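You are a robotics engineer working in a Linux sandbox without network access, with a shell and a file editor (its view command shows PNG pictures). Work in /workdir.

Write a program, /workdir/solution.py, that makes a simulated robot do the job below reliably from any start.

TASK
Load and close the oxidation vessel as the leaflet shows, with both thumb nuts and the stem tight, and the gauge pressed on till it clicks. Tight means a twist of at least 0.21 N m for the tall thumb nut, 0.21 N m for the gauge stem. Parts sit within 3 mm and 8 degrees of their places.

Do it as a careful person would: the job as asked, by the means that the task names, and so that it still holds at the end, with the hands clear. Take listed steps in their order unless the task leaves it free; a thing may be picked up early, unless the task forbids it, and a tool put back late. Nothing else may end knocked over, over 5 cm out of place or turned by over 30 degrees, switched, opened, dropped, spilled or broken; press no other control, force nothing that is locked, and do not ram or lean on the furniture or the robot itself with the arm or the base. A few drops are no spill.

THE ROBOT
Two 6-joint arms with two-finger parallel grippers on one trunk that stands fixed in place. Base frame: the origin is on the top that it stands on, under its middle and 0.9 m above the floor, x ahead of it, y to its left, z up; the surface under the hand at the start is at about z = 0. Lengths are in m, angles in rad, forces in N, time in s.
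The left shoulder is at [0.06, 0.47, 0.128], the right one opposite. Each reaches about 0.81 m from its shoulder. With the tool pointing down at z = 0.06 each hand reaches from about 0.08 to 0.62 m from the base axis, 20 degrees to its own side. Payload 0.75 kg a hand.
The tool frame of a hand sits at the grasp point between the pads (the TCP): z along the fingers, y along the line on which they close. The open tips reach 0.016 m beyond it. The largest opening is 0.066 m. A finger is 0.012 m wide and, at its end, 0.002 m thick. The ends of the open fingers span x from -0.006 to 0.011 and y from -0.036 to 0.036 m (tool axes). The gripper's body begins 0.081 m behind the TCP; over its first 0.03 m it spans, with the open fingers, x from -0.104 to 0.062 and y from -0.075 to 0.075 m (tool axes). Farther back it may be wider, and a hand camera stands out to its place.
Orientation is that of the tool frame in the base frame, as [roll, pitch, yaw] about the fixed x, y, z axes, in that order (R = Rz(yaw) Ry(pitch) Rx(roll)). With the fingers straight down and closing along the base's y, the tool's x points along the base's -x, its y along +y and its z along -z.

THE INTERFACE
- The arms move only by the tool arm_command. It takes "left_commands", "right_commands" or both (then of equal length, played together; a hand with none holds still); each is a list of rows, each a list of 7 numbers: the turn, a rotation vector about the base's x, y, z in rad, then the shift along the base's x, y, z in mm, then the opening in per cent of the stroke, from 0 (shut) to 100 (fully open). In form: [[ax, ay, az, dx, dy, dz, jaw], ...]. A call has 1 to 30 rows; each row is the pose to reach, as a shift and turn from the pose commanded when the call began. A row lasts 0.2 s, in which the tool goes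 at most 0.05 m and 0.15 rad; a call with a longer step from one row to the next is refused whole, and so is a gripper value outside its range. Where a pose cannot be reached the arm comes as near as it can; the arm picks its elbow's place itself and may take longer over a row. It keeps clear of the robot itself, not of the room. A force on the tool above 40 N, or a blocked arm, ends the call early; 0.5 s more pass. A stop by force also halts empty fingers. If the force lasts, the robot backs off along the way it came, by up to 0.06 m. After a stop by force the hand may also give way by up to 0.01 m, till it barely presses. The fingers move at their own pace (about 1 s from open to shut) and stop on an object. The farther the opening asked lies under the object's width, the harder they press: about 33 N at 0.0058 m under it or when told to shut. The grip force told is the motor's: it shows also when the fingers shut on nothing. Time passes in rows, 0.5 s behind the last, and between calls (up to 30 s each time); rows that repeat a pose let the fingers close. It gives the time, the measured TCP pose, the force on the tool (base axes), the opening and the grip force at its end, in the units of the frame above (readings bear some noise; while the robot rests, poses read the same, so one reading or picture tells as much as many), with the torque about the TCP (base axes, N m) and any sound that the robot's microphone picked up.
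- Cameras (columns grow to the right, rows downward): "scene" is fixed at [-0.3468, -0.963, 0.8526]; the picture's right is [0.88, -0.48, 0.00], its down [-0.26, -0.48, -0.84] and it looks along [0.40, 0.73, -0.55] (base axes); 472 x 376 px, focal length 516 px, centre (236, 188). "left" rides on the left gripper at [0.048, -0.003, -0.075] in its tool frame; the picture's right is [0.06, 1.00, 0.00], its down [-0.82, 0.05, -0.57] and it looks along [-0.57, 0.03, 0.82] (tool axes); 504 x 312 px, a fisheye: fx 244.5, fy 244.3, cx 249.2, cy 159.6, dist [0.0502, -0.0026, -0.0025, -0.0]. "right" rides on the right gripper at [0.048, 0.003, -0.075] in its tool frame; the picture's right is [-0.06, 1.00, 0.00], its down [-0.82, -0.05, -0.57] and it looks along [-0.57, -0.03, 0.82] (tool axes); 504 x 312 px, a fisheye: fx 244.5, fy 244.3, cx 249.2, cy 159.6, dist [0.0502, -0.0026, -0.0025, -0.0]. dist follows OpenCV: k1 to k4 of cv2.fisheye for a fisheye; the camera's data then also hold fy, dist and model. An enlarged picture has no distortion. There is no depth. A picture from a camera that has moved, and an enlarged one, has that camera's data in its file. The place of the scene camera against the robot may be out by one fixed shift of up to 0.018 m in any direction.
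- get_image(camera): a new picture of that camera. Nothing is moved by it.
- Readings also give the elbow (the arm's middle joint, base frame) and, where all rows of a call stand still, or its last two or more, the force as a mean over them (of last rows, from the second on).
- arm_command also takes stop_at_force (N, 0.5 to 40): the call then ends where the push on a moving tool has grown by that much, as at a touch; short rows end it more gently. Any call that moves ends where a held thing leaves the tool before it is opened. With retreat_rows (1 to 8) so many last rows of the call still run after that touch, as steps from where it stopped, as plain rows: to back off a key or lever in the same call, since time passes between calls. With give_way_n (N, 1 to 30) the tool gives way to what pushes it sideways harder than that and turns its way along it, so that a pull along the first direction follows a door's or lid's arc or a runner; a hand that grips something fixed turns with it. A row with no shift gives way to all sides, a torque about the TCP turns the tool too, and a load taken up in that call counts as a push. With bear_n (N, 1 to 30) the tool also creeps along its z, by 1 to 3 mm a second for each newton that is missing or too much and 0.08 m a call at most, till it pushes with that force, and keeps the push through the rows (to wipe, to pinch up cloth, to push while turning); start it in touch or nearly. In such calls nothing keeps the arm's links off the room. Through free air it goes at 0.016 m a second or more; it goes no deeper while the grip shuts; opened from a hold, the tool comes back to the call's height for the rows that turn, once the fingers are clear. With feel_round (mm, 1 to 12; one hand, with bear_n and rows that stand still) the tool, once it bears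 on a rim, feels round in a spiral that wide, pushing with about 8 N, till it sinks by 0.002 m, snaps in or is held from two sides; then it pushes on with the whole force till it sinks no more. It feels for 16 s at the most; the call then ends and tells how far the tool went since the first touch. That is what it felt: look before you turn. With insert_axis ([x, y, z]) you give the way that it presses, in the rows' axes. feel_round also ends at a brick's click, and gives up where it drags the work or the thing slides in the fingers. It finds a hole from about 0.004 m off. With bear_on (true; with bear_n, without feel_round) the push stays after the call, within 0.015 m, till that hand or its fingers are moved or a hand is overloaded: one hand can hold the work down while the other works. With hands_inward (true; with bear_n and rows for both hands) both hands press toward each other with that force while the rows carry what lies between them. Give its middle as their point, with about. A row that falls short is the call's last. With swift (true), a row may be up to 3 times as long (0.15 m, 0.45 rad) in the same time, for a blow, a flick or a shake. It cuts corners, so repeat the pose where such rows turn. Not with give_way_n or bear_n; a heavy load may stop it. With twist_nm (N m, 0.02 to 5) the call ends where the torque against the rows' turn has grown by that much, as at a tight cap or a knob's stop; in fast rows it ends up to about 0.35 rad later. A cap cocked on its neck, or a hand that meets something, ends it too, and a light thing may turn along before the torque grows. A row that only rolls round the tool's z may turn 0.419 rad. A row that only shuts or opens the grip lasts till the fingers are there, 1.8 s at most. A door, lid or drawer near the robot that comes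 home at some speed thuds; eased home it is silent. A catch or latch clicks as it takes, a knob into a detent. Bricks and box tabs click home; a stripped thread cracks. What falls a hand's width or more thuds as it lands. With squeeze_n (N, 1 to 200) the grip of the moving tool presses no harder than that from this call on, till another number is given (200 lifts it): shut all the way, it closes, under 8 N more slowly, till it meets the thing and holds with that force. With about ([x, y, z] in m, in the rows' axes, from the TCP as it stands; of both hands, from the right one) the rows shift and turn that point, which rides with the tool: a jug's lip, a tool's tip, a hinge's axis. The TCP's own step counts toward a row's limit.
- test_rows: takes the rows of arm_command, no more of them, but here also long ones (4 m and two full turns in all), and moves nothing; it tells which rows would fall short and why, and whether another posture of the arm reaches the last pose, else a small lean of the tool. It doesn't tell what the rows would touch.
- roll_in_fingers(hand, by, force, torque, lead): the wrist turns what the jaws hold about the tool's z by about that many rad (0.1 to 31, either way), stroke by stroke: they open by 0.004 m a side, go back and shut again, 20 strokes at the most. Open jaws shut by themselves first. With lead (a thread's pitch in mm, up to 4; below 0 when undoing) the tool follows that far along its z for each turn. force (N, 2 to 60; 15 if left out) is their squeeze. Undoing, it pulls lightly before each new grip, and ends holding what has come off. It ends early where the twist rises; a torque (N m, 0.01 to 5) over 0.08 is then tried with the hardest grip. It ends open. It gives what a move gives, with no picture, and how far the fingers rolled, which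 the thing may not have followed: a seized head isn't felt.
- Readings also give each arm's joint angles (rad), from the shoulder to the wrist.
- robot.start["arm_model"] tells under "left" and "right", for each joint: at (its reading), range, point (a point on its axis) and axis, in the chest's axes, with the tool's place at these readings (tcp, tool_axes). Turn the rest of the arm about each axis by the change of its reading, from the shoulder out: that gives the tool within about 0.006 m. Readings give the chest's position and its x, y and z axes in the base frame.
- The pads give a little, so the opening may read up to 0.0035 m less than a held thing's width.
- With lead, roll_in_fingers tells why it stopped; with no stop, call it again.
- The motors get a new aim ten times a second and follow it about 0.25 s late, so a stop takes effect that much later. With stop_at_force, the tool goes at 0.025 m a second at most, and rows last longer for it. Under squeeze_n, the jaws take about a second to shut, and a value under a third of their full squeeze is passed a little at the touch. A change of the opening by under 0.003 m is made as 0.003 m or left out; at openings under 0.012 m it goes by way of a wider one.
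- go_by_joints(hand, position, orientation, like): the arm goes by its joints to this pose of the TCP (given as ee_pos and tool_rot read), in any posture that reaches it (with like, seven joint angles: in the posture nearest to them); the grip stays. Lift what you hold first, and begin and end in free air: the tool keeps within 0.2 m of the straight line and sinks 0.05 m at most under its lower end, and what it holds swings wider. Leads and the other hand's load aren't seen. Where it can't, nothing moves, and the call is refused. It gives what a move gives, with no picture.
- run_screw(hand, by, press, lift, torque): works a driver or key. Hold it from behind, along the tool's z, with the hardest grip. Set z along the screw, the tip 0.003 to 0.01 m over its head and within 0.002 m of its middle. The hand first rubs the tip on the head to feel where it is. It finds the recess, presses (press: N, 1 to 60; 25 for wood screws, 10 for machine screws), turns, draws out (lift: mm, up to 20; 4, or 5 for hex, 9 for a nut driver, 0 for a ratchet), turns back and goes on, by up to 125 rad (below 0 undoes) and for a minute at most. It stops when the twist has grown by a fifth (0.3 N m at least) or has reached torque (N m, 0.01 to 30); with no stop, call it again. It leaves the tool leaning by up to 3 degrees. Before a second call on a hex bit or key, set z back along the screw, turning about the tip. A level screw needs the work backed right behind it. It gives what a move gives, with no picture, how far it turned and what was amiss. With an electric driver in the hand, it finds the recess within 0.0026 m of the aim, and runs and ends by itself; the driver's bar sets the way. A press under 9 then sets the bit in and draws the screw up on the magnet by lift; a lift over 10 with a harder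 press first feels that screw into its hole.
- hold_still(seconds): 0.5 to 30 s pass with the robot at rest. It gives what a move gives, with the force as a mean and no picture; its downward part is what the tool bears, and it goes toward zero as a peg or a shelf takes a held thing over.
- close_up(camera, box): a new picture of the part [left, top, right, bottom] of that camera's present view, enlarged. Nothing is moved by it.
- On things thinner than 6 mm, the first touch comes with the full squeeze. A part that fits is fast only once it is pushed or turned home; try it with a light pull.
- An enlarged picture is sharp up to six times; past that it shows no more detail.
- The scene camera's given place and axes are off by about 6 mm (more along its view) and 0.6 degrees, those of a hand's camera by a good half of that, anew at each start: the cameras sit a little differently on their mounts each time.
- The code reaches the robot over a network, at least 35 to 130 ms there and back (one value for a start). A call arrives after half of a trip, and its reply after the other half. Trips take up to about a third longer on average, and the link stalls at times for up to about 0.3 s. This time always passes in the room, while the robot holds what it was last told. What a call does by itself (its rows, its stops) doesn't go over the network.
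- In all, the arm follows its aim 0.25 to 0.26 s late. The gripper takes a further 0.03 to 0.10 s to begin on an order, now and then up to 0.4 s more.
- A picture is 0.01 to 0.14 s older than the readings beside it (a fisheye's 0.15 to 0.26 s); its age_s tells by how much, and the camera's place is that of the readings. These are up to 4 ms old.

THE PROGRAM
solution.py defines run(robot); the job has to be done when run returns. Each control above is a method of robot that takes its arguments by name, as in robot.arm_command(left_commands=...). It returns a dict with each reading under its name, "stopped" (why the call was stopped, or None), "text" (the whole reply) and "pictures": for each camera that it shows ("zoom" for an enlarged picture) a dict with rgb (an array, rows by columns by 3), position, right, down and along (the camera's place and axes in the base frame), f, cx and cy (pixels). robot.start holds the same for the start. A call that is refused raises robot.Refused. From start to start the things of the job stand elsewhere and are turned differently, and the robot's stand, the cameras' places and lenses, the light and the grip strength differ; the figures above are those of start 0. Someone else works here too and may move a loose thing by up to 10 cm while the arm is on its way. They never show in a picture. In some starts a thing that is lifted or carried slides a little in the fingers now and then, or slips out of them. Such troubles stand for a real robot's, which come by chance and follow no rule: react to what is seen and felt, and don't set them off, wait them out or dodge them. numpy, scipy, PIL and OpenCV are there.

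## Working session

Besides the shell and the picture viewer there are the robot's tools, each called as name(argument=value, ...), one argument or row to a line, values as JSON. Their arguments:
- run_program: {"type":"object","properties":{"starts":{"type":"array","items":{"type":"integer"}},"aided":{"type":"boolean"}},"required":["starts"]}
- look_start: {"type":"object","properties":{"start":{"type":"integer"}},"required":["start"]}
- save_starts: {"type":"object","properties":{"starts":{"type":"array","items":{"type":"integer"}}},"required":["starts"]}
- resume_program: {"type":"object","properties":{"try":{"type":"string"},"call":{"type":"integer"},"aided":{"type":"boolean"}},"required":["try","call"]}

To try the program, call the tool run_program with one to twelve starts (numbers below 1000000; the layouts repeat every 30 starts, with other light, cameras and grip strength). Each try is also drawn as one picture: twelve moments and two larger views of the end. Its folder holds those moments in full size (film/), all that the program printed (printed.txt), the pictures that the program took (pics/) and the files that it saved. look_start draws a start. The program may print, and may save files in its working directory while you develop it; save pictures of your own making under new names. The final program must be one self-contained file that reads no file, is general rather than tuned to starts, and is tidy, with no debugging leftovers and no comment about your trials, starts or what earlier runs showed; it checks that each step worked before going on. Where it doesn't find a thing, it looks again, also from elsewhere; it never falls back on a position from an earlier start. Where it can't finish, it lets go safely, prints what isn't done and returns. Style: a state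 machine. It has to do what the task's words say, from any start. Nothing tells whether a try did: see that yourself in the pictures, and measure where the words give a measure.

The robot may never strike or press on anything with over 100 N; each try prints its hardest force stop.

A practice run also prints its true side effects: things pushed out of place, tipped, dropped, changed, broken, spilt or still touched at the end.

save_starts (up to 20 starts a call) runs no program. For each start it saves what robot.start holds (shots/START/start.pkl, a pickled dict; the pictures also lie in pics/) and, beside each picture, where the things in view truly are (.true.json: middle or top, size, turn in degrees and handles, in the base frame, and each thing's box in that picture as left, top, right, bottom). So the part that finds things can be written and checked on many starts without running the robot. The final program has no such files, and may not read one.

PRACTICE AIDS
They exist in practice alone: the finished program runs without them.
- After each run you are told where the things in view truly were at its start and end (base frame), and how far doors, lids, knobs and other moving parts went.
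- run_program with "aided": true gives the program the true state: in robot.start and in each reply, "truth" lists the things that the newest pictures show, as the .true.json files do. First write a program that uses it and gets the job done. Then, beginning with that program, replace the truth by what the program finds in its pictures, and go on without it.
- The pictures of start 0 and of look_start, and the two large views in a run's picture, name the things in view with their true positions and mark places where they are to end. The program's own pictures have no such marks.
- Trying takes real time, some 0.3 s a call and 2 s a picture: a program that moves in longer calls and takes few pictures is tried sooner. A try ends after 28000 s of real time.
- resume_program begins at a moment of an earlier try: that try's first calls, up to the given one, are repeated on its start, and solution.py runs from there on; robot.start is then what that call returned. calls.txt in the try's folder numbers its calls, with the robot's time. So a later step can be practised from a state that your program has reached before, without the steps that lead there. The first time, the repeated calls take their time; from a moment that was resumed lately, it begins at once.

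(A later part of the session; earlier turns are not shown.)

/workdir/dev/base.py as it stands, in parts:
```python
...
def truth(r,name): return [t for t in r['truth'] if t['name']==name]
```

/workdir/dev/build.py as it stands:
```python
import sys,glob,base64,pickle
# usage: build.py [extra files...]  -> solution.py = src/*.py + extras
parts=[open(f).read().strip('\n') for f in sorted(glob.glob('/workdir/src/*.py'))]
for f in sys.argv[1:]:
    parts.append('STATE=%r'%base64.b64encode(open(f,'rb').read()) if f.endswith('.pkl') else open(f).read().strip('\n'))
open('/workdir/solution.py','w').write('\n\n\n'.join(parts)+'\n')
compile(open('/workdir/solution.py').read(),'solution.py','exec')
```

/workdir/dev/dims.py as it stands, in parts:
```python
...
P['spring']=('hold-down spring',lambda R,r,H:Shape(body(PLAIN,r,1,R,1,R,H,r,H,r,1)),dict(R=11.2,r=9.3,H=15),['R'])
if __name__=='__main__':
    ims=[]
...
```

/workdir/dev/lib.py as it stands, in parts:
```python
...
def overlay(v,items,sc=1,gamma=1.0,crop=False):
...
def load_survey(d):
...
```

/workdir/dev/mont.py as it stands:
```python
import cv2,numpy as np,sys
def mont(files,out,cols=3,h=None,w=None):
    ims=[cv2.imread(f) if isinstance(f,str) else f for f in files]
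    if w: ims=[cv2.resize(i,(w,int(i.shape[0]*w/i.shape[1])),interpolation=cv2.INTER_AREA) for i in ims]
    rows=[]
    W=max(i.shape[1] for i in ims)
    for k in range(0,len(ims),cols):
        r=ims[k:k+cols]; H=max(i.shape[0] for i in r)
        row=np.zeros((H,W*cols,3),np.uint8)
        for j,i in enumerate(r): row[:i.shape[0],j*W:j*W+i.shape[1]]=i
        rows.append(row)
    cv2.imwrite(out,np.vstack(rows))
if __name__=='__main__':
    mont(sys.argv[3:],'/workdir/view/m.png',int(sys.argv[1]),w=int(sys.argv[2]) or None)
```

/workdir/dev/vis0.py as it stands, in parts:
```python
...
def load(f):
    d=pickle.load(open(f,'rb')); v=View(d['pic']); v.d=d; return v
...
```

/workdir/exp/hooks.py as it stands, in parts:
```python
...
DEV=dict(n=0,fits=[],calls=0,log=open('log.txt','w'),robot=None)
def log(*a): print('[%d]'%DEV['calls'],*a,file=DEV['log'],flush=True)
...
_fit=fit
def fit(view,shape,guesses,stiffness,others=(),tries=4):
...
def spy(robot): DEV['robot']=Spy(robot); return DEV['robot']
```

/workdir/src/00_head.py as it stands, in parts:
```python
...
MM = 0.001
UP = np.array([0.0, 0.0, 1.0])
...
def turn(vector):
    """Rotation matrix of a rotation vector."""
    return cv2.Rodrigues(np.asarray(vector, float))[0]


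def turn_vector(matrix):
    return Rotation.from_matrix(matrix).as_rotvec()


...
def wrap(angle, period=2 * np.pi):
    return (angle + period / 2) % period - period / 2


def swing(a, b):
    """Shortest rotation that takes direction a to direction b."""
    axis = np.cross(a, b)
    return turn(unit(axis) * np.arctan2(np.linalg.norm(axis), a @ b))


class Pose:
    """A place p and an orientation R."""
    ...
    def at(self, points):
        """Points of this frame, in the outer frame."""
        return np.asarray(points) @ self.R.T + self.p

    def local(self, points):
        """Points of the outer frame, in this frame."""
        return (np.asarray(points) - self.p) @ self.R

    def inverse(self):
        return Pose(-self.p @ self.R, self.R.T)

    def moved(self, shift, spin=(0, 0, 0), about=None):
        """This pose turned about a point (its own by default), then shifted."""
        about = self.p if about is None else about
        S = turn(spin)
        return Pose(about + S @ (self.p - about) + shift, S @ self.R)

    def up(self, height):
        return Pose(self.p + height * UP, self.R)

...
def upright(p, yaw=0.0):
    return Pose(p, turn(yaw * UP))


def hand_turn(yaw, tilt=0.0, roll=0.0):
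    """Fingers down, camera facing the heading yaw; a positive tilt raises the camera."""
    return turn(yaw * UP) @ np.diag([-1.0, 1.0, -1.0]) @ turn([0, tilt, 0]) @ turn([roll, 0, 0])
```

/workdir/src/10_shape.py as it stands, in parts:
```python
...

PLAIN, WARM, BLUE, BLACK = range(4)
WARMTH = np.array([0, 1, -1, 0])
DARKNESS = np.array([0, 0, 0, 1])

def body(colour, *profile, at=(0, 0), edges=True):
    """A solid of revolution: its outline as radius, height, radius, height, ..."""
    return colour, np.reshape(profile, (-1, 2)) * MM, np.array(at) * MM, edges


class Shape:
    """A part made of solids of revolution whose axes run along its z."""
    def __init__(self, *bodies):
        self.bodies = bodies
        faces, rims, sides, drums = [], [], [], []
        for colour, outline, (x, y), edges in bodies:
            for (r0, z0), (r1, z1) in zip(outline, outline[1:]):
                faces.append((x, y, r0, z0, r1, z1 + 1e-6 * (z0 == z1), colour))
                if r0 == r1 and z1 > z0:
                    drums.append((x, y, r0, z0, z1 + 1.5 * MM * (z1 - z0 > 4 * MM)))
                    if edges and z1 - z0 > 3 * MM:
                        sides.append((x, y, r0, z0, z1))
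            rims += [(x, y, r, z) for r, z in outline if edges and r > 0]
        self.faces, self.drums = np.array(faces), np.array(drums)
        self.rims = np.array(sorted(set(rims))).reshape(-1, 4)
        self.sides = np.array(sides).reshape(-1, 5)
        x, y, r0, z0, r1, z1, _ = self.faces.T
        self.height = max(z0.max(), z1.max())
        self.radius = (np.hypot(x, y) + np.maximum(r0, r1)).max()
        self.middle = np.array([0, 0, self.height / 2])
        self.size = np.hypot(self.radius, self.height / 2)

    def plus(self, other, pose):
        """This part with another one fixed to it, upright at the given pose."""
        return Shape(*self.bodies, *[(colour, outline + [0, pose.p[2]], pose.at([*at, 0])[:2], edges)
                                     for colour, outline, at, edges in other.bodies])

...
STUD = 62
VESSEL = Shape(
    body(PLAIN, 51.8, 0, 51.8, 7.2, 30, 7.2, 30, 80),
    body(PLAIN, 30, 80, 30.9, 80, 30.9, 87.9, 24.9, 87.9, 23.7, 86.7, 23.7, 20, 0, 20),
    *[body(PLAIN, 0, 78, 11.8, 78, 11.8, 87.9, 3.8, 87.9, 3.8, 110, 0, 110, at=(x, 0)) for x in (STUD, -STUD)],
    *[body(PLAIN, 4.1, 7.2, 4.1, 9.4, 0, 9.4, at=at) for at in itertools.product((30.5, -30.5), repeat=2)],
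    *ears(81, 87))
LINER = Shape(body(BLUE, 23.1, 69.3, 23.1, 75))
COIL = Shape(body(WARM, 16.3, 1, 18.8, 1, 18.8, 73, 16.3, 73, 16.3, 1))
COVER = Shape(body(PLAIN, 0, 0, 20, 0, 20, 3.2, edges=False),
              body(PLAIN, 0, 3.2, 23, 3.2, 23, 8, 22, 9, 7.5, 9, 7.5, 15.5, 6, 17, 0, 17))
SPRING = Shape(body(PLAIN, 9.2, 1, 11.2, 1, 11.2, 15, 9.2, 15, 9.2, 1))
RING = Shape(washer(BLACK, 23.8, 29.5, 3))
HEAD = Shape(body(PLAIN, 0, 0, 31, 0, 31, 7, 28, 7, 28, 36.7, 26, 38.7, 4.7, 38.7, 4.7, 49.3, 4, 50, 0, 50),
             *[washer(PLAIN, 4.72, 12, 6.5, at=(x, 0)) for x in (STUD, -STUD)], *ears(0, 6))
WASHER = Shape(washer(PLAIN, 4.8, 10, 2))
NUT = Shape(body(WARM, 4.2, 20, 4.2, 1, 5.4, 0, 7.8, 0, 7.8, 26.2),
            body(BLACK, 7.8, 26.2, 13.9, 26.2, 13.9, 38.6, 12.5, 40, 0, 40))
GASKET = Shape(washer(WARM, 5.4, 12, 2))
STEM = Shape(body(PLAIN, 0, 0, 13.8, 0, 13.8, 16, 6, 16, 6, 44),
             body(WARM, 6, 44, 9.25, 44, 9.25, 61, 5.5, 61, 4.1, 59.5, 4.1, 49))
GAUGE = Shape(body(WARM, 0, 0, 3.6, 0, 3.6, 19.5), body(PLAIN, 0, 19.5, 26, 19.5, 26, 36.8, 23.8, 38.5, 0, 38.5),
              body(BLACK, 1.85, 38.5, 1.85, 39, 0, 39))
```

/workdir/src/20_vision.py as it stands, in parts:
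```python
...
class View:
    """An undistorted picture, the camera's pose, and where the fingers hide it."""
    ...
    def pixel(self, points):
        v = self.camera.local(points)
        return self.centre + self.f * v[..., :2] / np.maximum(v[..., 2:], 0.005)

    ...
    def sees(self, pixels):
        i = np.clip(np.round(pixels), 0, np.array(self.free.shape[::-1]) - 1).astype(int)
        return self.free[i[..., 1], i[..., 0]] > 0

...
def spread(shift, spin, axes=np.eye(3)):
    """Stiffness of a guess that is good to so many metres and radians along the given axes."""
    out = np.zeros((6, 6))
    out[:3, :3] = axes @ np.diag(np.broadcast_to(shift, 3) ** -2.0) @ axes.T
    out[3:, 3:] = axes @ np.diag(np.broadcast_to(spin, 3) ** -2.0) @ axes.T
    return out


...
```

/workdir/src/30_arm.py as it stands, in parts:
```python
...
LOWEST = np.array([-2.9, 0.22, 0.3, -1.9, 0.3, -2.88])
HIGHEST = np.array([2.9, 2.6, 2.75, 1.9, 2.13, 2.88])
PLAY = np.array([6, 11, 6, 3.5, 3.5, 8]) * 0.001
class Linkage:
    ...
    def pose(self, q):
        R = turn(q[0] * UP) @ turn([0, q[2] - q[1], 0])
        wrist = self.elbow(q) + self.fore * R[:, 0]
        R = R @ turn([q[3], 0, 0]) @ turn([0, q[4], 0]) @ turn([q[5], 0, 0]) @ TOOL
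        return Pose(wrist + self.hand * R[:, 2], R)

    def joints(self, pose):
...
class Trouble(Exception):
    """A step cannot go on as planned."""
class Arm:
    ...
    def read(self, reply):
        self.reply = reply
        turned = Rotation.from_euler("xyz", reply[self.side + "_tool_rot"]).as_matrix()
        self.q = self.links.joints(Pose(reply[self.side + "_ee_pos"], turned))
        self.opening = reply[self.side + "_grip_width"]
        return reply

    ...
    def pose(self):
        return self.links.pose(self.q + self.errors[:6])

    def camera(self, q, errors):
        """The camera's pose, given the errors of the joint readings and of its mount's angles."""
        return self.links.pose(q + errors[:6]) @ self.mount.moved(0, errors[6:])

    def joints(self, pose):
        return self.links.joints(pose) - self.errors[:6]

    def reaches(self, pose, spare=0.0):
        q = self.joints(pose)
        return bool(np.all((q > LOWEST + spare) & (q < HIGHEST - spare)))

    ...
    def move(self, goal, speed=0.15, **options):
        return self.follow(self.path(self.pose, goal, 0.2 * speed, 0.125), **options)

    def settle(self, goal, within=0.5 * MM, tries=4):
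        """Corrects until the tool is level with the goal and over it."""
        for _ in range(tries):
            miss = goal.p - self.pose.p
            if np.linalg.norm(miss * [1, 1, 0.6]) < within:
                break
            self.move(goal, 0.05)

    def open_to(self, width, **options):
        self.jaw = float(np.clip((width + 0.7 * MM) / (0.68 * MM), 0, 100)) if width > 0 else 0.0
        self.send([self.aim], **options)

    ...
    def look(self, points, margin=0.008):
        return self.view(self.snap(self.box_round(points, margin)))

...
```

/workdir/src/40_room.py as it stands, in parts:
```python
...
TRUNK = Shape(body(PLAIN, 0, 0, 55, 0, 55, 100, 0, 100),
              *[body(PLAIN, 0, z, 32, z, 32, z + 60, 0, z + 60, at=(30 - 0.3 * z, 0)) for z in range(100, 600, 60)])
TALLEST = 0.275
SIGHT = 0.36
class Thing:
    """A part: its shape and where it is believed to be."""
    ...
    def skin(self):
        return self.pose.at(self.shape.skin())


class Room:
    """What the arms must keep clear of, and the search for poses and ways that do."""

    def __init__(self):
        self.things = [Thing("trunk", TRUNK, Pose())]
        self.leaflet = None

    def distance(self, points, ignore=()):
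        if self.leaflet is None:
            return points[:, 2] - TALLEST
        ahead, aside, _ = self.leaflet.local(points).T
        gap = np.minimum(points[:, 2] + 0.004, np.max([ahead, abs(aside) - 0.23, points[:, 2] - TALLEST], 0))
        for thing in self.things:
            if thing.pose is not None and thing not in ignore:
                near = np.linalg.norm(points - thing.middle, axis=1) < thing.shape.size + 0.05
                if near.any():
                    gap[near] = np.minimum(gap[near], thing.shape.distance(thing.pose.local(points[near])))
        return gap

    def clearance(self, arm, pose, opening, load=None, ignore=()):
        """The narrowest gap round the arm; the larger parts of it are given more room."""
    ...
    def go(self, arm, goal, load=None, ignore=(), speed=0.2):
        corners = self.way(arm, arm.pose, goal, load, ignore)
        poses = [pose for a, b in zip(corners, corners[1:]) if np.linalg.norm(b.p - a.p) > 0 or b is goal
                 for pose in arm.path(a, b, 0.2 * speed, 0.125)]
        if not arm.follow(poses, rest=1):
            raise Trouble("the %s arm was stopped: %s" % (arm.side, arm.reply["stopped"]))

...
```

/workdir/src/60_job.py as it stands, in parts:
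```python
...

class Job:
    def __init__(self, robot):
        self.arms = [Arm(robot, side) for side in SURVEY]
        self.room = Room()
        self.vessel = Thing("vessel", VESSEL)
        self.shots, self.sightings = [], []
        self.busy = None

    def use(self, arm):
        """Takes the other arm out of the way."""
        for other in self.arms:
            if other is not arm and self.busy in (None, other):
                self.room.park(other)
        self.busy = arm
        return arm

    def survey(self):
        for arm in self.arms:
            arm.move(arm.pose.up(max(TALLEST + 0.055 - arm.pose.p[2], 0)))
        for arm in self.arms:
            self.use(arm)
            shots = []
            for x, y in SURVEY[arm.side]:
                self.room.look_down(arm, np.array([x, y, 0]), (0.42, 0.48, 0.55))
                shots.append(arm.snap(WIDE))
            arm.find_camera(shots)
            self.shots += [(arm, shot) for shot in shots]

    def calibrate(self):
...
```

View /workdir/view/m.png

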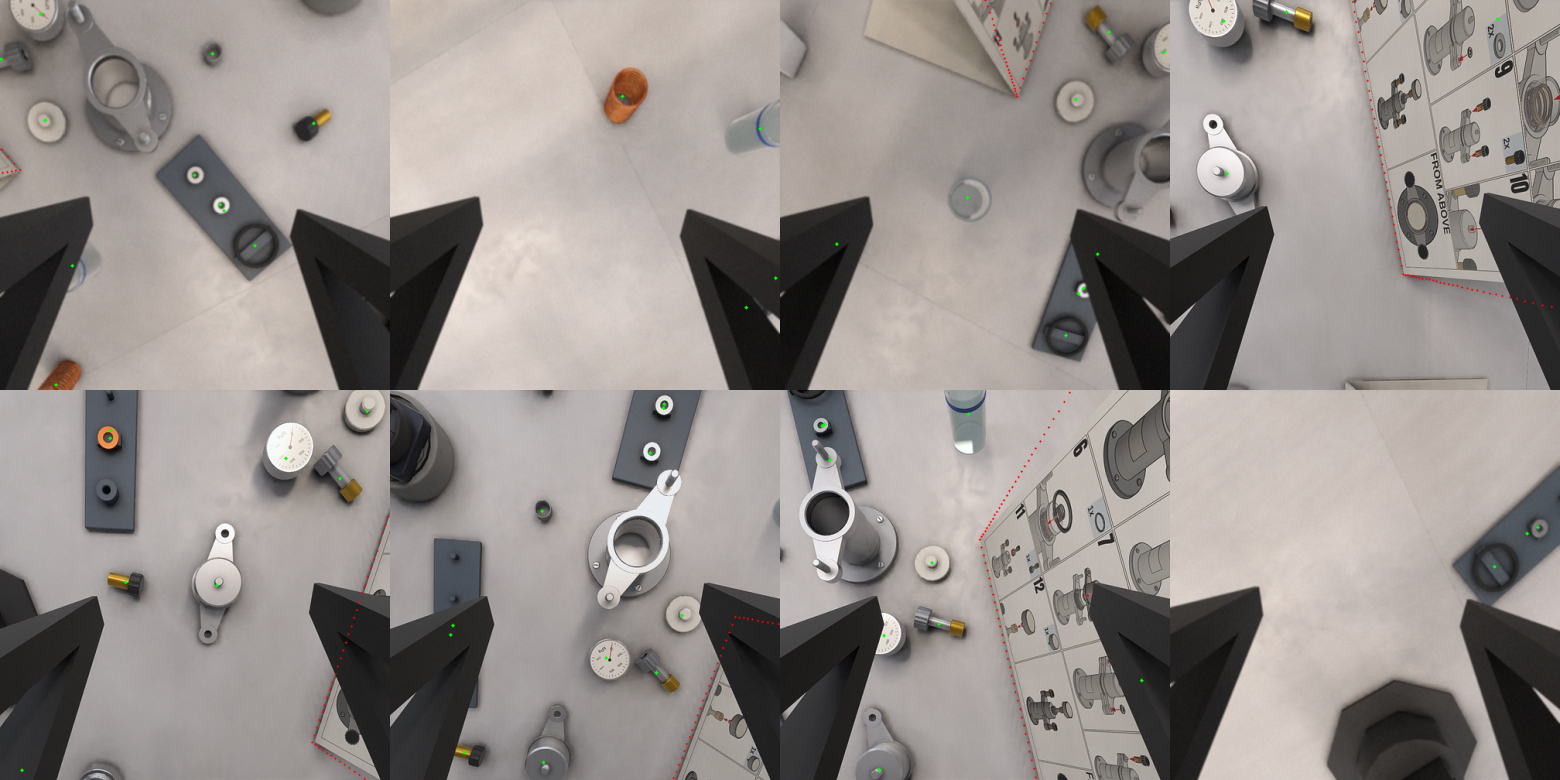

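```bash
cd /workdir; python - <<'E'
s=open('src/40_room.py').read()
s=s.replace('''TALLEST = 0.275''','''ARM_BASE = Shape(body(PLAIN, 0, 0, 102, 0, 102, 10, 72, 10, 72, 80, 55, 80, 55, 165, 0, 165))
TALLEST = 0.275''')
s=s.replace('''    def __init__(self):
        self.things = [Thing("trunk", TRUNK, Pose())]
''','''    def __init__(self, arms):
        self.things = [Thing("trunk", TRUNK, Pose())]
        self.things += [Thing("arm base", ARM_BASE, Pose(arm.links.shoulder * [1, 1, 0])) for arm in arms]
''').replace("points[:, 2] + 0.004,","points[:, 2] + 0.002,")
open('src/40_room.py','w').write(s)
s=open('src/60_job.py').read()
s=s.replace("self.room = Room()","self.room = Room(self.arms)").replace('''        for arm in self.arms:
            arm.move(arm.pose.up(max(TALLEST + 0.055 - arm.pose.p[2], 0)))
''','')
s=s.replace('''class Job:''','''class Kind:
    """A kind of part, and how it is held and seated. Lengths are in millimetres.

    width, level: the grip spans so much, so high above the part's bottom.
    deep: how far behind the finger tips it lies. squeeze: in newtons.
    seat: the height of its bottom on its base. entry: the height at which it first meets it.
    drop: it is let go so far above its seat.
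    """

    def __init__(self, shape, width, level, deep, squeeze, seat, entry, drop=0, rest=0):
        self.shape, self.squeeze = shape, squeeze
        self.width, self.level, self.deep, self.seat, self.entry, self.drop, self.rest = (
            np.array([width, level, deep, seat, entry, drop, rest]) * MM)

    def hold(self, yaw, tilt=0.0):
        """The tool's pose in the part's frame."""
        R = hand_turn(yaw, tilt)
        return Pose(self.level * UP - R @ [3.5 * MM, 0, 15.5 * MM - self.deep], R)


KINDS = {
    "liner": Kind(LINER, 46, 78, 6, 12, seat=20, entry=88),
    "coil": Kind(COIL, 37.6, 71, 3, 6, seat=3, entry=84, drop=15),
    "cover": Kind(COVER, 15, 13.5, 3, 12, seat=80.8, entry=84),
    "spring": Kind(SPRING, 22.4, 9, 4, 6, seat=9, entry=17),
    "ring": Kind(RING, 59, 2, 4, 2, seat=-13, entry=9, drop=3, rest=16),
    "head": Kind(HEAD, 56, 26, 10, 200, seat=92, entry=110),
    "washer": Kind(WASHER, 20, 1, 3.5, 8, seat=98.5, entry=110, drop=3.5, rest=16),
    "nut": Kind(NUT, 27.8, 33, 6, 20, seat=106, entry=110),
    "gasket": Kind(GASKET, 24, 1, 3.5, 8, seat=38.7, entry=50, drop=3.5, rest=16),
    "stem": Kind(STEM, 18.5, 52, 6, 20, seat=46, entry=50),
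    "gauge": Kind(GAUGE, 52, 28, 6, 200, seat=50, entry=61),
}


class Part(Thing):
    """A loose part. It goes on its base, so far along the line of the studs."""

    def __init__(self, name, base, aside=0):
        super().__init__(name, KINDS[name].shape)
        self.kind, self.base, self.aside = KINDS[name], base, aside * MM
        self.board = None
        self.in_hand = None
        self.seated = False

    def seat(self, base, height=0.0):
        """Its place on a base that has the given pose."""
        return base @ Pose([self.aside, 0, self.kind.seat + height])


class Job:''')
s=s.replace('''        self.busy = None
''','''        self.busy = None
        liner, head = Part("liner", self.vessel), Part("head", self.vessel)
        cover, stem = Part("cover", liner), Part("stem", head)
        self.parts = [liner, Part("coil", liner), cover, Part("spring", cover), Part("ring", cover), head,
                      *[Part(name, self.vessel, x) for name in ("washer", "nut") for x in (STUD, -STUD)],
                      Part("gasket", head), stem, Part("gauge", stem)]
        self.room.things += self.parts
''')
s+='''
    # ---- seeing

    def hiding(self, part, shift=None):
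        """The things near a part that may hide some of it."""
        shift = shift or Pose()
        return [(thing.shape, shift @ thing.pose) for thing in [self.vessel] + self.parts
                if thing is not part and thing.pose is not None
                and np.linalg.norm(thing.middle - part.middle) < thing.shape.size + part.shape.size + 0.03]

    def sight(self, arm, part, doubt):
        """Fits a resting part again from where the hand is; False if it is not there."""
        view = arm.look(part.skin, 0.006 + 2.5 * doubt)
        lying = part.pose.lean > 0.5
        spin = (0.04, 0.04, 10 * doubt) if lying else (0.012, 0.012, 10 * doubt)
        found = fit(view, part.shape, [part.pose], spread((doubt, doubt, 2 * MM), spin), self.hiding(part))
        if found.quality > 0.3:
            part.pose = found.pose
        return found.quality > 0.3

    def stack(self):
        """The vessel and all that is seated on it, as one shape."""
        shape = VESSEL
        for part in self.parts:
            if part.seated and part.name != "coil":
                shape = shape.plus(part.shape, self.vessel.pose.inverse() @ part.pose)
        return shape

    def sight_held(self, arm, part, view, doubt, others=()):
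        tool = arm.pose
        stiffness = spread((doubt, 0.5 * MM, doubt), (0.015, 30 * doubt, 0.03), tool.R)
        found = fit(view, part.shape, [tool @ part.in_hand], stiffness, others)
        if found.quality > 0.25:
            part.in_hand = tool.inverse() @ found.pose
        return found.quality > 0.25

    # ---- planning

    def ease(self, arm, tool, opening, load, ignore, back):
        """How well a pose and the way into it suit the arm; below zero they do not."""
        poses = [tool.moved(back * t) for t in (0, 0.3, 1)]
        if not all(arm.reaches(pose) for pose in poses):
            return -1.0
        gap = min(self.room.clearance(arm, pose, opening, load, ignore) for pose in poses)
        q = arm.joints(tool)
        return min(gap / 0.012, 1.0) * (0.4 + min(np.min([q - LOWEST, HIGHEST - q]), 0.6)) if gap > 0 else gap

    def grasps(self, arm, part, tilt):
        """The holds by which the arm can take the part, with their ease."""
        kind, yaws = part.kind, np.arange(24) * np.pi / 12
        if part.name == "head":
            yaws = np.array([1, 3]) * np.pi / 2
        elif part.board is not None:
            yaws = part.board - part.pose.yaw + np.array([1, 3, 0.85, 2.85, 1.15, 3.15]) * np.pi / 2
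        for yaw in yaws:
            tool = part.pose @ kind.hold(yaw, tilt)
            if abs(tool.R[2, 1]) < 0.2:
                ease = self.ease(arm, tool, min(kind.width + 0.016, 0.066), None, [part], -0.06 * tool.axis)
                if ease > 0:
                    yield ease, yaw

    def placings(self, arm, part, in_hand):
        """The seats, turned about their axis, into which the arm can put the part, with their ease."""
        seat = part.seat(upright(part.base.pose.p, part.base.pose.yaw))
        count = 2 if part.name == "head" else 24
        above = max(part.kind.entry - part.kind.seat, 0) + 0.01
        stack = [self.vessel] + [other for other in self.parts if other.seated]
        for k in range(count):
            tool = seat.moved(0, UP * 2 * np.pi * k / count) @ in_hand.inverse()
            ease = self.ease(arm, tool.up(part.kind.drop + 0.004), min(part.kind.width + 0.008, 0.066), None,
                             [part, part.base] + stack * (part.name in ("liner", "coil", "cover", "spring", "ring")), above * UP)
            if ease > 0:
                yield ease, 2 * np.pi * k / count

    def plan(self, part):
        """The arm and the hold with which the part is best taken and seated."""
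        plans = []
        tilts = [0.0] if part.pose.lean < 0.5 else np.radians([35, 50, 65, 80, -35, -50, -65, -80])
        for arm, tilt in itertools.product(self.arms, tilts):
            for ease, yaw in sorted(self.grasps(arm, part, tilt))[-2:]:
                hold = part.kind.hold(yaw, tilt)
                best = max(self.placings(arm, part, hold.inverse()), default=None)
                if best:
                    plans.append((min(ease, best[0]) + 0.3 * (ease + best[0]) + 0.1 * (arm is self.busy), arm, hold))
        if not plans:
            raise Trouble("no arm can take the %s to its place" % part.name)
        return max(plans, key=lambda plan: plan[0])[1:]

    # ---- handling

    def grasp(self, arm, part, hold):
        kind = part.kind
        self.use(arm)
        arm.open_to(kind.width + 0.016)
        tool = part.pose @ hold
        near = 0.006 + max((tool.at([0, 0, 15.5 * MM]) - part.skin) @ tool.axis)
        self.room.go(arm, tool.moved(-0.06 * tool.axis), ignore=[])
        for doubt, back in ((0.006, near), (0.002, 0), (0.001, 0)):
            if not self.sight(arm, part, doubt):
                raise Trouble("the %s is not where it was" % part.name)
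            tool = Pose(part.pose.at(kind.level * UP) - tool.R @ hold.local(kind.level * UP), tool.R)
            if part.name == "head" or part.pose.lean > 0.5:
                tool = part.pose @ hold
            goal = tool.moved(-back * tool.axis)
            if np.linalg.norm(goal.p - arm.pose.p) > 0.8 * MM:
                arm.move(goal, 0.06)
                arm.settle(goal, 1.5 * MM if back else 0.8 * MM, 2)
        arm.open_to(0, squeeze_n=kind.squeeze)
        log("closed", arm.opening, arm.reply[arm.side + "_grip_force"])
        part.in_hand = arm.pose.inverse() @ part.pose
        part.in_hand.p[1] -= part.in_hand.at(kind.level * UP)[1]
        arm.move(arm.pose.up(0.04), 0.08, rest=1)
        part.pose = None
        view = arm.look((arm.pose @ part.in_hand).at(part.shape.skin()))
        seen = self.sight_held(arm, part, view, 2 * MM)
        log("held", arm.opening, part.in_hand.at(kind.level * UP) * 1000, np.degrees(turn_vector(part.in_hand.R @ hold.R)))
        if not seen or abs(arm.opening - kind.width) > 0.006:
            raise Trouble("the %s is not in the hand" % part.name)

    def over_seat(self, arm, part, base, height):
        """The tool's pose that holds the part, turned as it is, so high above its seat."""
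        held, seat = arm.pose @ part.in_hand, part.seat(base, height)
        R = swing(held.axis, UP) @ held.R
        if part.name == "head":
            R = turn(UP * wrap(seat.yaw - Pose(R=R).yaw, np.pi)) @ R
        return Pose(seat.p, R) @ part.in_hand.inverse()

    def sight_both(self, arm, part, doubt):
        """Fits the held part and its base in one picture; gives the base's pose as seen from here."""
        held, stack = arm.pose @ part.in_hand, self.stack()
        seat = part.seat(part.base.pose, part.kind.entry - part.kind.seat)
        view = arm.look(np.vstack([held.at(part.shape.skin()), seat.at(0.035 * np.vstack([np.eye(3), -np.eye(3)]))]))
        if not self.sight_held(arm, part, view, doubt / 2, [(stack, self.seen)]):
            raise Trouble("the %s has left the hand" % part.name)
        held = arm.pose @ part.in_hand
        found = fit(view, stack, [self.seen], spread(doubt, 0.01), [(part.shape, held)])
        if found.quality < 0.25:
            raise Trouble("the vessel is not seen")
        self.seen = found.pose
        return self.seen @ self.vessel.pose.inverse() @ part.base.pose

    def carry(self, arm, part):
        _, yaw = max(self.placings(arm, part, part.in_hand))
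        seat = part.seat(upright(part.base.pose.p, part.base.pose.yaw), part.kind.entry - part.kind.seat + 0.02)
        self.room.go(arm, seat.moved(0, yaw * UP) @ part.in_hand.inverse(), part.in_hand.at(part.shape.skin()), speed=0.15)
        self.seen = self.vessel.pose

    def align(self, arm, part):
        """Brings the part just over its entry; gives the pose of its base."""
        height = part.kind.entry - part.kind.seat + 0.003
        for k in range(6):
            base = self.sight_both(arm, part, 3 * MM if k == 0 else 1.5 * MM)
            miss = part.seat(base, height).p - (arm.pose @ part.in_hand).p
            log("miss", miss * 1000, np.degrees((arm.pose @ part.in_hand).lean))
            if np.linalg.norm(miss * [1, 1, 0.25]) < 0.5 * MM:
                break
            goal = self.over_seat(arm, part, base, height) if k < 2 else arm.pose.moved(miss)
            arm.move(goal, 0.05)
            arm.settle(goal, 0.4 * MM, 3)
        return base

    def lower(self, arm, part, base, press=0.003):
        """Lowers the part to its seat; gives how far above that it came to rest."""
        way = part.seat(base, part.kind.drop).p[2] - (arm.pose @ part.in_hand).p[2]
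        goal = arm.pose.up(way)
        arm.move(goal.up(-press), 0.03, free=False, rest=2)
        log("lowered", (arm.pose.p - goal.p) * 1000, arm.reply[arm.side + "_wrist_force"])
        return arm.pose.p[2] - goal.p[2]

    def release(self, arm, part):
        arm.move(arm.pose, free=False)
        part.pose = arm.pose @ part.in_hand
        arm.open_to(part.kind.width + 0.008, squeeze_n=200)
        part.in_hand = None
        tool = arm.pose
        arm.move(tool.moved(-0.04 * tool.axis), 0.08, rest=1)
        arm.open_to(0.066)

    def inspect(self, arm, part):
        """Where the part lies against its seat, in the vessel's frame."""
        stack = self.stack()
        shift = self.seen @ self.vessel.pose.inverse()
        seat = part.seat(shift @ upright(part.base.pose.p, part.base.pose.yaw))
        view = arm.look(np.vstack([seat.at(part.shape.skin()), seat.at(0.035 * np.vstack([np.eye(3), -np.eye(3)]))]))
        vessel = fit(view, stack, [self.seen], spread(3 * MM, 0.01), [(part.shape, seat)]).pose
        seat = part.seat(vessel @ self.vessel.pose.inverse() @ upright(part.base.pose.p, part.base.pose.yaw))
        found = fit(view, part.shape, [seat], spread((2 * MM, 2 * MM, 5 * MM), (0.05, 0.05, 0.03)), [(stack, vessel)], tries=6)
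        part.pose = self.vessel.pose @ vessel.inverse() @ found.pose
        log("inspect", part.name, found.quality, seat.local(found.pose.p) * 1000, np.degrees(found.pose.lean), "z", part.pose.p[2])
        return found
'''
open('src/60_job.py','w').write(s)
E
cat >> exp/hooks.py <<'E'
NAMES={'liner':'glass liner','coil':'copper coil','cover':'white liner cover','spring':'hold-down spring','ring':'black seal ring','head':'steel vessel head','washer':'steel washer','nut':'tall thumb nut','gasket':'copper gasket','stem':'gauge stem','gauge':'pressure gauge'}
def use_truth(job,truth):
    t=truth['leaflet'][0]; L=upright([*t['centre'][:2],0],np.radians(t['yaw']))
    job.room.leaflet=Pose(L.at([0,-.0965,0]),L.R@turn(-np.pi/2*UP)@turn([0,-.42,0]))
    used={}
    for p in job.parts:
        T=truth.get(NAMES[p.name],[]); k=used[p.name]=used.get(p.name,-1)+1
        if k>=len(T): continue
        t=T[k]
        if t['tilt']==0: p.pose=upright([*t['centre'][:2],t['foot_top_z'][0]],np.radians(t['yaw']))
        else:
            best=None
            for arm,shot in job.shots:
                v=arm.view(shot)
                if v.sees(v.pixel(np.array(t['centre']))):
                    gs=[Pose(t['centre']-R@p.shape.middle,R) for R in[turn(a*UP)@turn([0,np.radians(t['tilt']),0]) for a in np.arange(0,6.28,.3)]]
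                    f=_fit(v,p.shape,gs,spread(.004,.1),tries=4)
                    if best is None or f.quality*f.count>best.quality*best.count: best=f
            p.pose=best.pose
        if p.kind.rest: p.board=np.radians(truth['peg board' if p.name=='gasket' else 'rib board'][0]['yaw'])
def dump(x):
    if isinstance(x,Pose): return ('Pose',x.p,x.R)
    if isinstance(x,Arm): return ('Arm',x.side)
    if isinstance(x,(list,tuple)): return ('L',[dump(y) for y in x])
    if x is None or isinstance(x,(int,float,str,bool,np.ndarray,np.floating,np.bool_)): return ('V',x)
    if isinstance(x,dict) and 'rgb' in x: return ('Pic',{**x,'rgb':cv2.imencode('.jpg',x['rgb'],[1,92])[1]})
    return None
def undump(d,job):
    k=d[0]
    if k=='Pic': return {**d[1],'rgb':cv2.imdecode(d[1]['rgb'],1)}
    return Pose(d[1],d[2]) if k=='Pose' else next(a for a in job.arms if a.side==d[1]) if k=='Arm' else [undump(y,job) for y in d[1]] if k=='L' else d[1]
def owners(job): return [job,job.room,job.vessel,*job.arms,*job.parts]
SKIP={'arms','parts','things','shape','kind','base','name'}
def checkpoint(job,tag):
    D=[{k:dump(v) for k,v in vars(o).items() if k not in SKIP and dump(v) is not None and not(k=='shots' and not tag.startswith('cal'))} for o in owners(job)]
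    S={k:v for k,v in job.arms[0].robot.start.items() if k!='truth'}; S['pictures']={k:{**p,'rgb':None} for k,p in S['pictures'].items()}
    pickle.dump((DEV['calls'],S,D,DEV['robot'].truth),open('cp_%s.pkl'%tag,'wb')); log('CHECKPOINT',tag,DEV['calls'])
def restore(robot):
    r=spy(robot)
    if 'STATE' not in globals(): return Job(r),r
    DEV['calls'],r.start,D,r.truth=pickle.loads(base64.b64decode(STATE)); job=Job(r)
    for o,d in zip(owners(job),D):
        for k,v in d.items(): setattr(o,k,undump(v,job))
    if job.vessel.pose is not None and job.vessel not in job.room.things: job.room.things.append(job.vessel)
    return job,r
def do_part(job,p,tag):
    arm,hold=job.plan(p); log('PLAN',p.name,arm.side)
    job.grasp(arm,p,hold); job.carry(arm,p); checkpoint(job,tag+'_over')
    base=job.align(arm,p); checkpoint(job,tag+'_aligned')
    job.lower(arm,p,base); job.release(arm,p); job.inspect(arm,p); p.seated=True; checkpoint(job,tag)
    log('TRUTH',DEV['robot'].latest.get(NAMES[p.name]))
E
cat > exp/e4.py <<'E'
def run(robot):
    job,r=restore(robot)
    try:
        job.survey(); job.calibrate(); use_truth(job,r.truth); checkpoint(job,'cal')
        p=job.parts[0]
        arm,hold=job.plan(p); log('PLAN',p.name,arm.side)
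        job.grasp(arm,p,hold); job.carry(arm,p); checkpoint(job,'over')
        base=job.align(arm,p); checkpoint(job,'aligned')
    except Trouble as e: print('TROUBLE',e)
E
python - <<'E'
s=open('/workdir/src/10_shape.py').read()
s=s.replace("LINER = Shape(body(BLUE, 23.1, 69.3, 23.1, 75))","LINER = Shape(body(BLUE, 23.1, 69.3, 23.1, 75), body(CLEAR, 23, 0, 23, 84))")
s=s.replace("PLAIN, WARM, BLUE, BLACK = range(4)\nWARMTH = np.array([0, 1, -1, 0])\nDARKNESS = np.array([0, 0, 0, 1])","PLAIN, WARM, BLUE, BLACK, CLEAR = range(5)\nWARMTH = np.array([0, 1, -1, 0])\nDARKNESS = np.array([0, 0, 0, 1])")
s=s.replace('''        self.faces, self.drums = np.array(faces), np.array(drums)
''','''        self.faces, self.drums = np.array([face for face in faces if face[-1] != CLEAR]), np.array(drums)
''').replace("x, y, r0, z0, r1, z1, _ = self.faces.T\n        self.height","x, y, r0, z0, r1, z1, _ = np.array(faces).T\n        self.height")
open('/workdir/src/10_shape.py','w').write(s)
E
python dev/build.py exp/hooks.py exp/e4.py
cat > dev/t_plan.py <<'E'
exec(open('/workdir/dev/lib.py').read()); os.chdir('/tmp'); exec(open('/workdir/exp/hooks.py').read())
S,arms,shots,X=load_survey(sys.argv[1])
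class R: start=S
job=Job(R); job.arms=list(arms.values()); job.shots=[(arms[s],sh) for s,sh in shots]; job.vessel.pose=Pose(*X[0]); job.room.things.append(job.vessel)
use_truth(job,X[1])
for p in job.parts:
    t=time.time()
    try:
        arm,hold=job.plan(p); tool=p.pose@hold; print(p.name,arm.side,arm.joints(tool).round(2),np.degrees(np.pi-hold.lean).round(),round(time.time()-t,1))
    except Trouble as e: print(e)
    p.pose=p.seat(p.base.pose); p.seated=True
E
python dev/t_plan.py /workdir/runs/013_start4
```

```text
liner left [-0.7   0.85  1.09  0.05  1.32 -1.82] 0.0 0.1
coil left [-0.38  0.74  0.91  0.05  1.39 -2.3 ] 0.0 0.1
cover right [ 0.99  0.51  0.68 -0.08  1.41 -1.78] 0.0 0.1
spring left [-1.35  0.86  1.35  0.05  1.07 -2.15] 0.0 0.2
ring left [-0.93  1.38  2.11  0.05  0.83 -0.94] 0.0 0.1
head right [ 0.68  1.24  1.9  -0.08  0.91  0.39] 0.0 0.0
washer left [-1.01  1.2   1.87  0.05  0.89 -1.49] 0.0 0.1
no arm can take the washer to its place
nut left [-1.28  1.21  1.94 -0.25  0.91 -1.16] 65.0 0.3
nut right [0.72 1.38 2.15 0.01 0.96 0.41] 80.0 0.1
gasket right [ 1.34  1.31  2.01 -0.08  0.87  0.94] 0.0 0.1
stem right [ 0.74  0.57  0.84  0.17  1.46 -2.15] 80.0 0.0
no arm can take the gauge to its place
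```

run_program(
  starts=[4],
  aided=true,
)

```text
start 4: the program ran to its end; ended at 161 s after 102 calls; force stops 0; side effects: ox jar is still touched; picture: runs/014_start4/film.png
truly, at the start (base frame, m): glass liner middle [0.443, 0.158, 0.042], turned 153.0 degrees; copper coil middle [0.55, 0.285, 0.037], turned 124.0 degrees; white liner cover middle [0.388, -0.012, 0.009], turned 159.0 degrees; hold-down spring middle [0.171, 0.017, 0.008], turned -180.0 degrees; black seal ring middle [0.23, 0.248, 0.018], turned -77.0 degrees; steel vessel head middle [0.322, -0.268, 0.025], turned -73.0 degrees; steel washer middle [0.246, 0.18, 0.017], turned -77.0 degrees; steel washer middle [0.257, 0.132, 0.017], turned -77.0 degrees; copper gasket middle [0.137, -0.175, 0.017], turned -67.0 degrees; tall thumb nut middle [0.097, 0.147, 0.012], turned -173.0 degrees; tall thumb nut middle [0.221, -0.314, 0.014], turned -167.0 degrees; gauge stem middle [0.396, -0.092, 0.012], turned 53.0 degrees; pressure gauge middle [0.328, -0.105, 0.02], turned -115.0 degrees; rib board middle [0.244, 0.19, 0.008], turned -77.0 degrees; peg board middle [0.132, -0.164, 0.011], turned -67.0 degrees; leaflet middle [0.586, -0.168, 0.133], turned -79.0 degrees
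truly, at the end (base frame, m): glass liner middle [0.289, 0.02, 0.131], turned -74.0 degrees; copper coil middle [0.55, 0.285, 0.037], turned 124.0 degrees; white liner cover middle [0.388, -0.012, 0.009], turned 159.0 degrees; hold-down spring middle [0.171, 0.017, 0.008], turned -180.0 degrees; black seal ring middle [0.23, 0.248, 0.018], turned -77.0 degrees; steel vessel head middle [0.322, -0.268, 0.025], turned -73.0 degrees; steel washer middle [0.246, 0.18, 0.017], turned -77.0 degrees; steel washer middle [0.257, 0.132, 0.017], turned -77.0 degrees; copper gasket middle [0.137, -0.175, 0.017], turned -67.0 degrees; tall thumb nut middle [0.097, 0.147, 0.012], turned -173.0 degrees; tall thumb nut middle [0.221, -0.314, 0.014], turned -167.0 degrees; gauge stem middle [0.396, -0.092, 0.012], turned 53.0 degrees; pressure gauge middle [0.328, -0.105, 0.02], turned -115.0 degrees; rib board middle [0.244, 0.19, 0.008], turned -77.0 degrees; peg board middle [0.132, -0.164, 0.011], turned -67.0 degrees; steel ball pot middle [0.307, -0.602, 0.016], turned -78.0 degrees
```

```bash
cd /workdir; cat > dev/show.py <<'E'
# show.py RUN cols width fit-numbers...  : overlays of logged fits
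exec(open('/workdir/dev/lib.py').read())
def load_fit(f):
    d=pickle.load(open(f,'rb')); c=d['centre']+.5
    v=View(dict(rgb=cv2.imdecode(d['png'],1),f=d['f'],cx=c[0],cy=c[1]),Pose(*d['camera'])); v.free=np.unpackbits(d['free']).reshape(504,504)
    d['view']=v; d['S']=Shape(*d['bodies']); d['O']=[(Shape(*b),Pose(*p)) for b,p in d['others']]; d['G']=[Pose(*g) for g in d['guesses']]; d['P']=Pose(*d['pose'])
    return d
def rundir(r): return sorted(glob.glob('/workdir/runs/%s*'%r))[-1]
if __name__=='__main__':
    R=rundir(sys.argv[1]); ims=[]
    for n in sys.argv[4:]:
        raw=n.endswith('r'); ds=[load_fit(glob.glob(R+'/fits/f%03d_*'%int(k))[0]) for k in n.rstrip('r').split('+')]
        sc=max(1,int(sys.argv[3])/504)
        im=overlay(ds[0]['view'],[] if raw else [(d['S'],d['P'],d['O']) for d in ds],sc,gamma=.85)
        cv2.putText(im,'%s q%.2f'%(n,ds[0]['quality']),(5,20),0,.7,(0,0,255),2); ims.append(im)
    mont(ims,'/workdir/view/m.png',int(sys.argv[2]),w=int(sys.argv[3]))
E
tail -n +13 runs/014_start4/log.txt | cut -c1-200
```

```text
[57] CHECKPOINT cal 57
[57] PLAN liner left
[62] f013_LINER q 0.31 n 649 p [442.6 158.4   2.4] d [-0.3  0.3  2.4] lean 0.2
[65] f014_LINER q 0.33 n 784 p [442.7 158.6   2.5] d [-0.  -0.3  0.1] lean 0.8
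[69] f015_LINER q 0.32 n 816 p [442.5 158.4   2.4] d [-0.1 -0.1 -0.1] lean 0.7
[72] closed 0.0455 9.7
[74] f016_LINER q 0.36 n 729 p [439.6 160.5  39.3] d [ 0.1  0.1 -0.3] lean 1.0
[74] held 0.0455 [3.678  0.005  9.8184] [ 0.1362 -0.4898 -0.654 ]
[76] CHECKPOINT over 76
[77] f017_LINER q 0.36 n 623 p [291.   19.9 112.5] d [0.2 0.3 0.2] lean 1.8
[77] f018_VESSEL q 0.56 n 794 p [290.1  19.7   0. ] d [-0.1 -0.7  0. ] lean 0.5
[77] miss [ -0.1454  -0.3917 -21.5194] 1.7567406643055805
[82] f019_LINER q 0.31 n 641 p [292.1  18.7  88.3] d [-0.3  0.2 -0.1] lean 0.5
[82] f020_VESSEL q 0.49 n 890 p [290.4  19.9  -0.4] d [ 0.3  0.2 -0.4] lean 0.5
[82] miss [-0.9314  0.9803  2.2946] 0.5264594068873818
[87] f021_LINER q 0.30 n 661 p [295.1  19.9  91.9] d [0.1 0.  0.1] lean 0.2
[87] f022_VESSEL q 0.47 n 913 p [292.1  19.1   0.3] d [ 1.6 -0.8  0.6] lean 0.4
[87] miss [-2.3142 -0.9655 -0.5983] 0.1919844246785732
[92] f023_LINER q 0.31 n 641 p [291.4  18.   91.2] d [-0.1 -0.  -0.1] lean 0.3
[92] f024_VESSEL q 0.47 n 871 p [289.   19.6   0.4] d [-2.8  0.3  0.1] lean 0.8
[92] miss [-1.2623  1.1603  0.2079] 0.2597356432906937
[96] f025_LINER q 0.32 n 632 p [290.4  19.4  91.9] d [ 0.3 -0.1  0.1] lean 0.6
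[96] f026_VESSEL q 0.48 n 848 p [289.4  20.7   0.3] d [ 0.2  0.9 -0.1] lean 0.7
[96] miss [-0.2066  0.6079 -0.5902] 0.6166084382137811
[101] f027_LINER q 0.32 n 630 p [289.1  21.3  90.5] d [-0.  -0.1 -0.1] lean 0.9
[101] f028_VESSEL q 0.48 n 838 p [289.5  20.1   0.2] d [ 0.3 -0.6 -0.1] lean 0.8
[101] miss [ 1.4421 -1.838   0.7668] 0.8726397673802734
[102] CHECKPOINT aligned 102
```

```bash
cd /workdir; python dev/show.py 014 3 504 13 15 16 17+18 19+20 27+28
```

```text
(no output)
```

View /workdir/view/m.png

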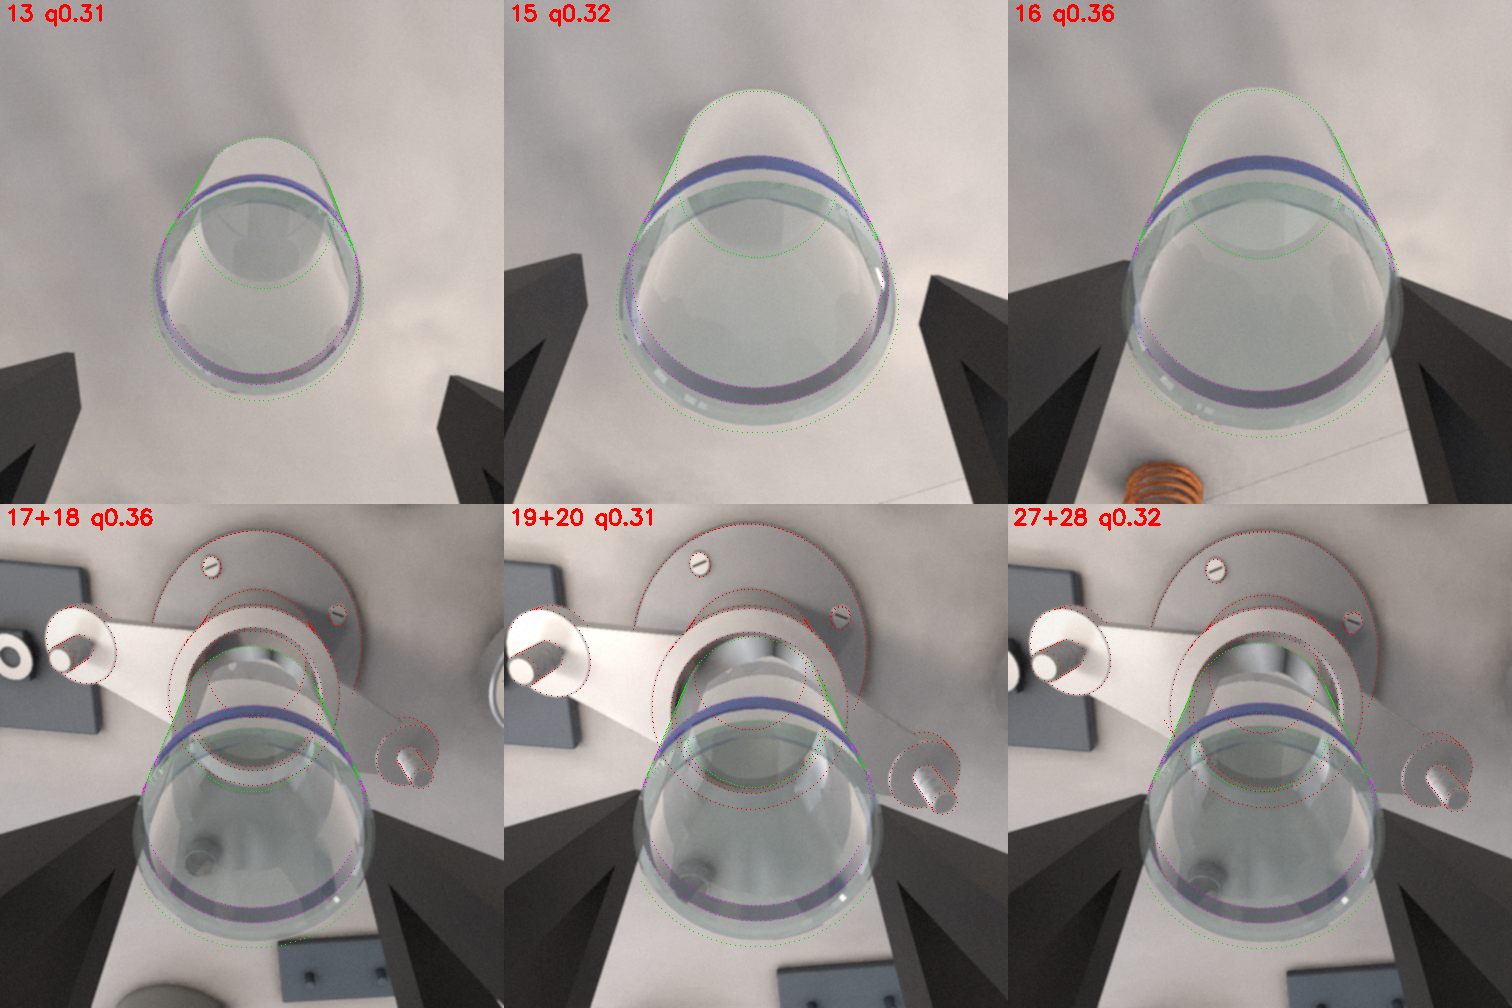

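```bash
cd /workdir; cat > exp/e5.py <<'E'
def run(robot):
    job,r=restore(robot); arm=job.busy; p=job.parts[0]; rng=np.random.default_rng(0); L=[]
    T=arm.pose.up(.015); arm.move(T)
    for k in range(36):
        g=T.moved(rng.uniform(-.002,.002,3)*(1 if k<24 else 3)); q0=arm.q; sag=arm.sag
        arm.move(g,.05,rest=0,free=False); qs=[arm.q]
        for i in range(2): arm.read(r.hold_still(seconds=.5)); qs.append(arm.q)
        arm.sag=arm.aim-arm.q-PLAY*arm.slack
        v=arm.look(job.vessel.skin); f=_fit(v,VESSEL,[job.seen],spread(.003,.01),[(p.shape,arm.pose@p.in_hand)])
        L.append(dict(q0=q0,goal=arm.joints(g),aim=arm.aim,slack=arm.slack,qs=qs,top=f.pose.at([0,0,.088]),R=f.pose.R,cam=(v.camera.p,v.camera.R),F=np.r_[arm.reply[arm.side+'_wrist_force'],arm.reply[arm.side+'_moment']]))
    pickle.dump(L,open('L.pkl','wb'))
E
python dev/build.py runs/014_start4/cp_aligned.pkl exp/hooks.py exp/e5.py
```

```text
(no output)
```

resume_program(
  try="014_start4",
  call=102,
  aided=true,
)

```text
start 4: the program ran to its end; ended at 282 s after 145 calls; force stops 0; side effects: ox jar is still touched; picture: runs/015_start4/film.png
truly, at the start (base frame, m): glass liner middle [0.443, 0.158, 0.042], turned 153.0 degrees; copper coil middle [0.55, 0.285, 0.037], turned 124.0 degrees; white liner cover middle [0.388, -0.012, 0.009], turned 159.0 degrees; hold-down spring middle [0.171, 0.017, 0.008], turned -180.0 degrees; black seal ring middle [0.23, 0.248, 0.018], turned -77.0 degrees; steel vessel head middle [0.322, -0.268, 0.025], turned -73.0 degrees; steel washer middle [0.246, 0.18, 0.017], turned -77.0 degrees; steel washer middle [0.257, 0.132, 0.017], turned -77.0 degrees; copper gasket middle [0.137, -0.175, 0.017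], turned -67.0 degrees; tall thumb nut middle [0.097, 0.147, 0.012], turned -173.0 degrees; tall thumb nut middle [0.221, -0.314, 0.014], turned -167.0 degrees; gauge stem middle [0.396, -0.092, 0.012], turned 53.0 degrees; pressure gauge middle [0.328, -0.105, 0.02], turned -115.0 degrees; rib board middle [0.244, 0.19, 0.008], turned -77.0 degrees; peg board middle [0.132, -0.164, 0.011], turned -67.0 degrees; leaflet middle [0.586, -0.168, 0.133], turned -79.0 degrees
truly, at the end (base frame, m): glass liner middle [0.29, 0.019, 0.153], turned -75.0 degrees; copper coil middle [0.55, 0.285, 0.037], turned 124.0 degrees; white liner cover middle [0.388, -0.012, 0.009], turned 159.0 degrees; hold-down spring middle [0.171, 0.017, 0.008], turned -180.0 degrees; black seal ring middle [0.23, 0.248, 0.018], turned -77.0 degrees; steel vessel head middle [0.322, -0.268, 0.025], turned -73.0 degrees; steel washer middle [0.246, 0.18, 0.017], turned -77.0 degrees; steel washer middle [0.257, 0.132, 0.017], turned -77.0 degrees; copper gasket middle [0.137, -0.175, 0.017], turned -67.0 degrees; tall thumb nut middle [0.097, 0.147, 0.012], turned -173.0 degrees; tall thumb nut middle [0.221, -0.314, 0.014], turned -167.0 degrees; gauge stem middle [0.396, -0.092, 0.012], turned 53.0 degrees; pressure gauge middle [0.328, -0.105, 0.02], turned -115.0 degrees; rib board middle [0.244, 0.19, 0.008], turned -77.0 degrees; peg board middle [0.132, -0.164, 0.011], turned -67.0 degrees; steel ball pot middle [0.307, -0.602, 0.016], turned -78.0 degrees
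```

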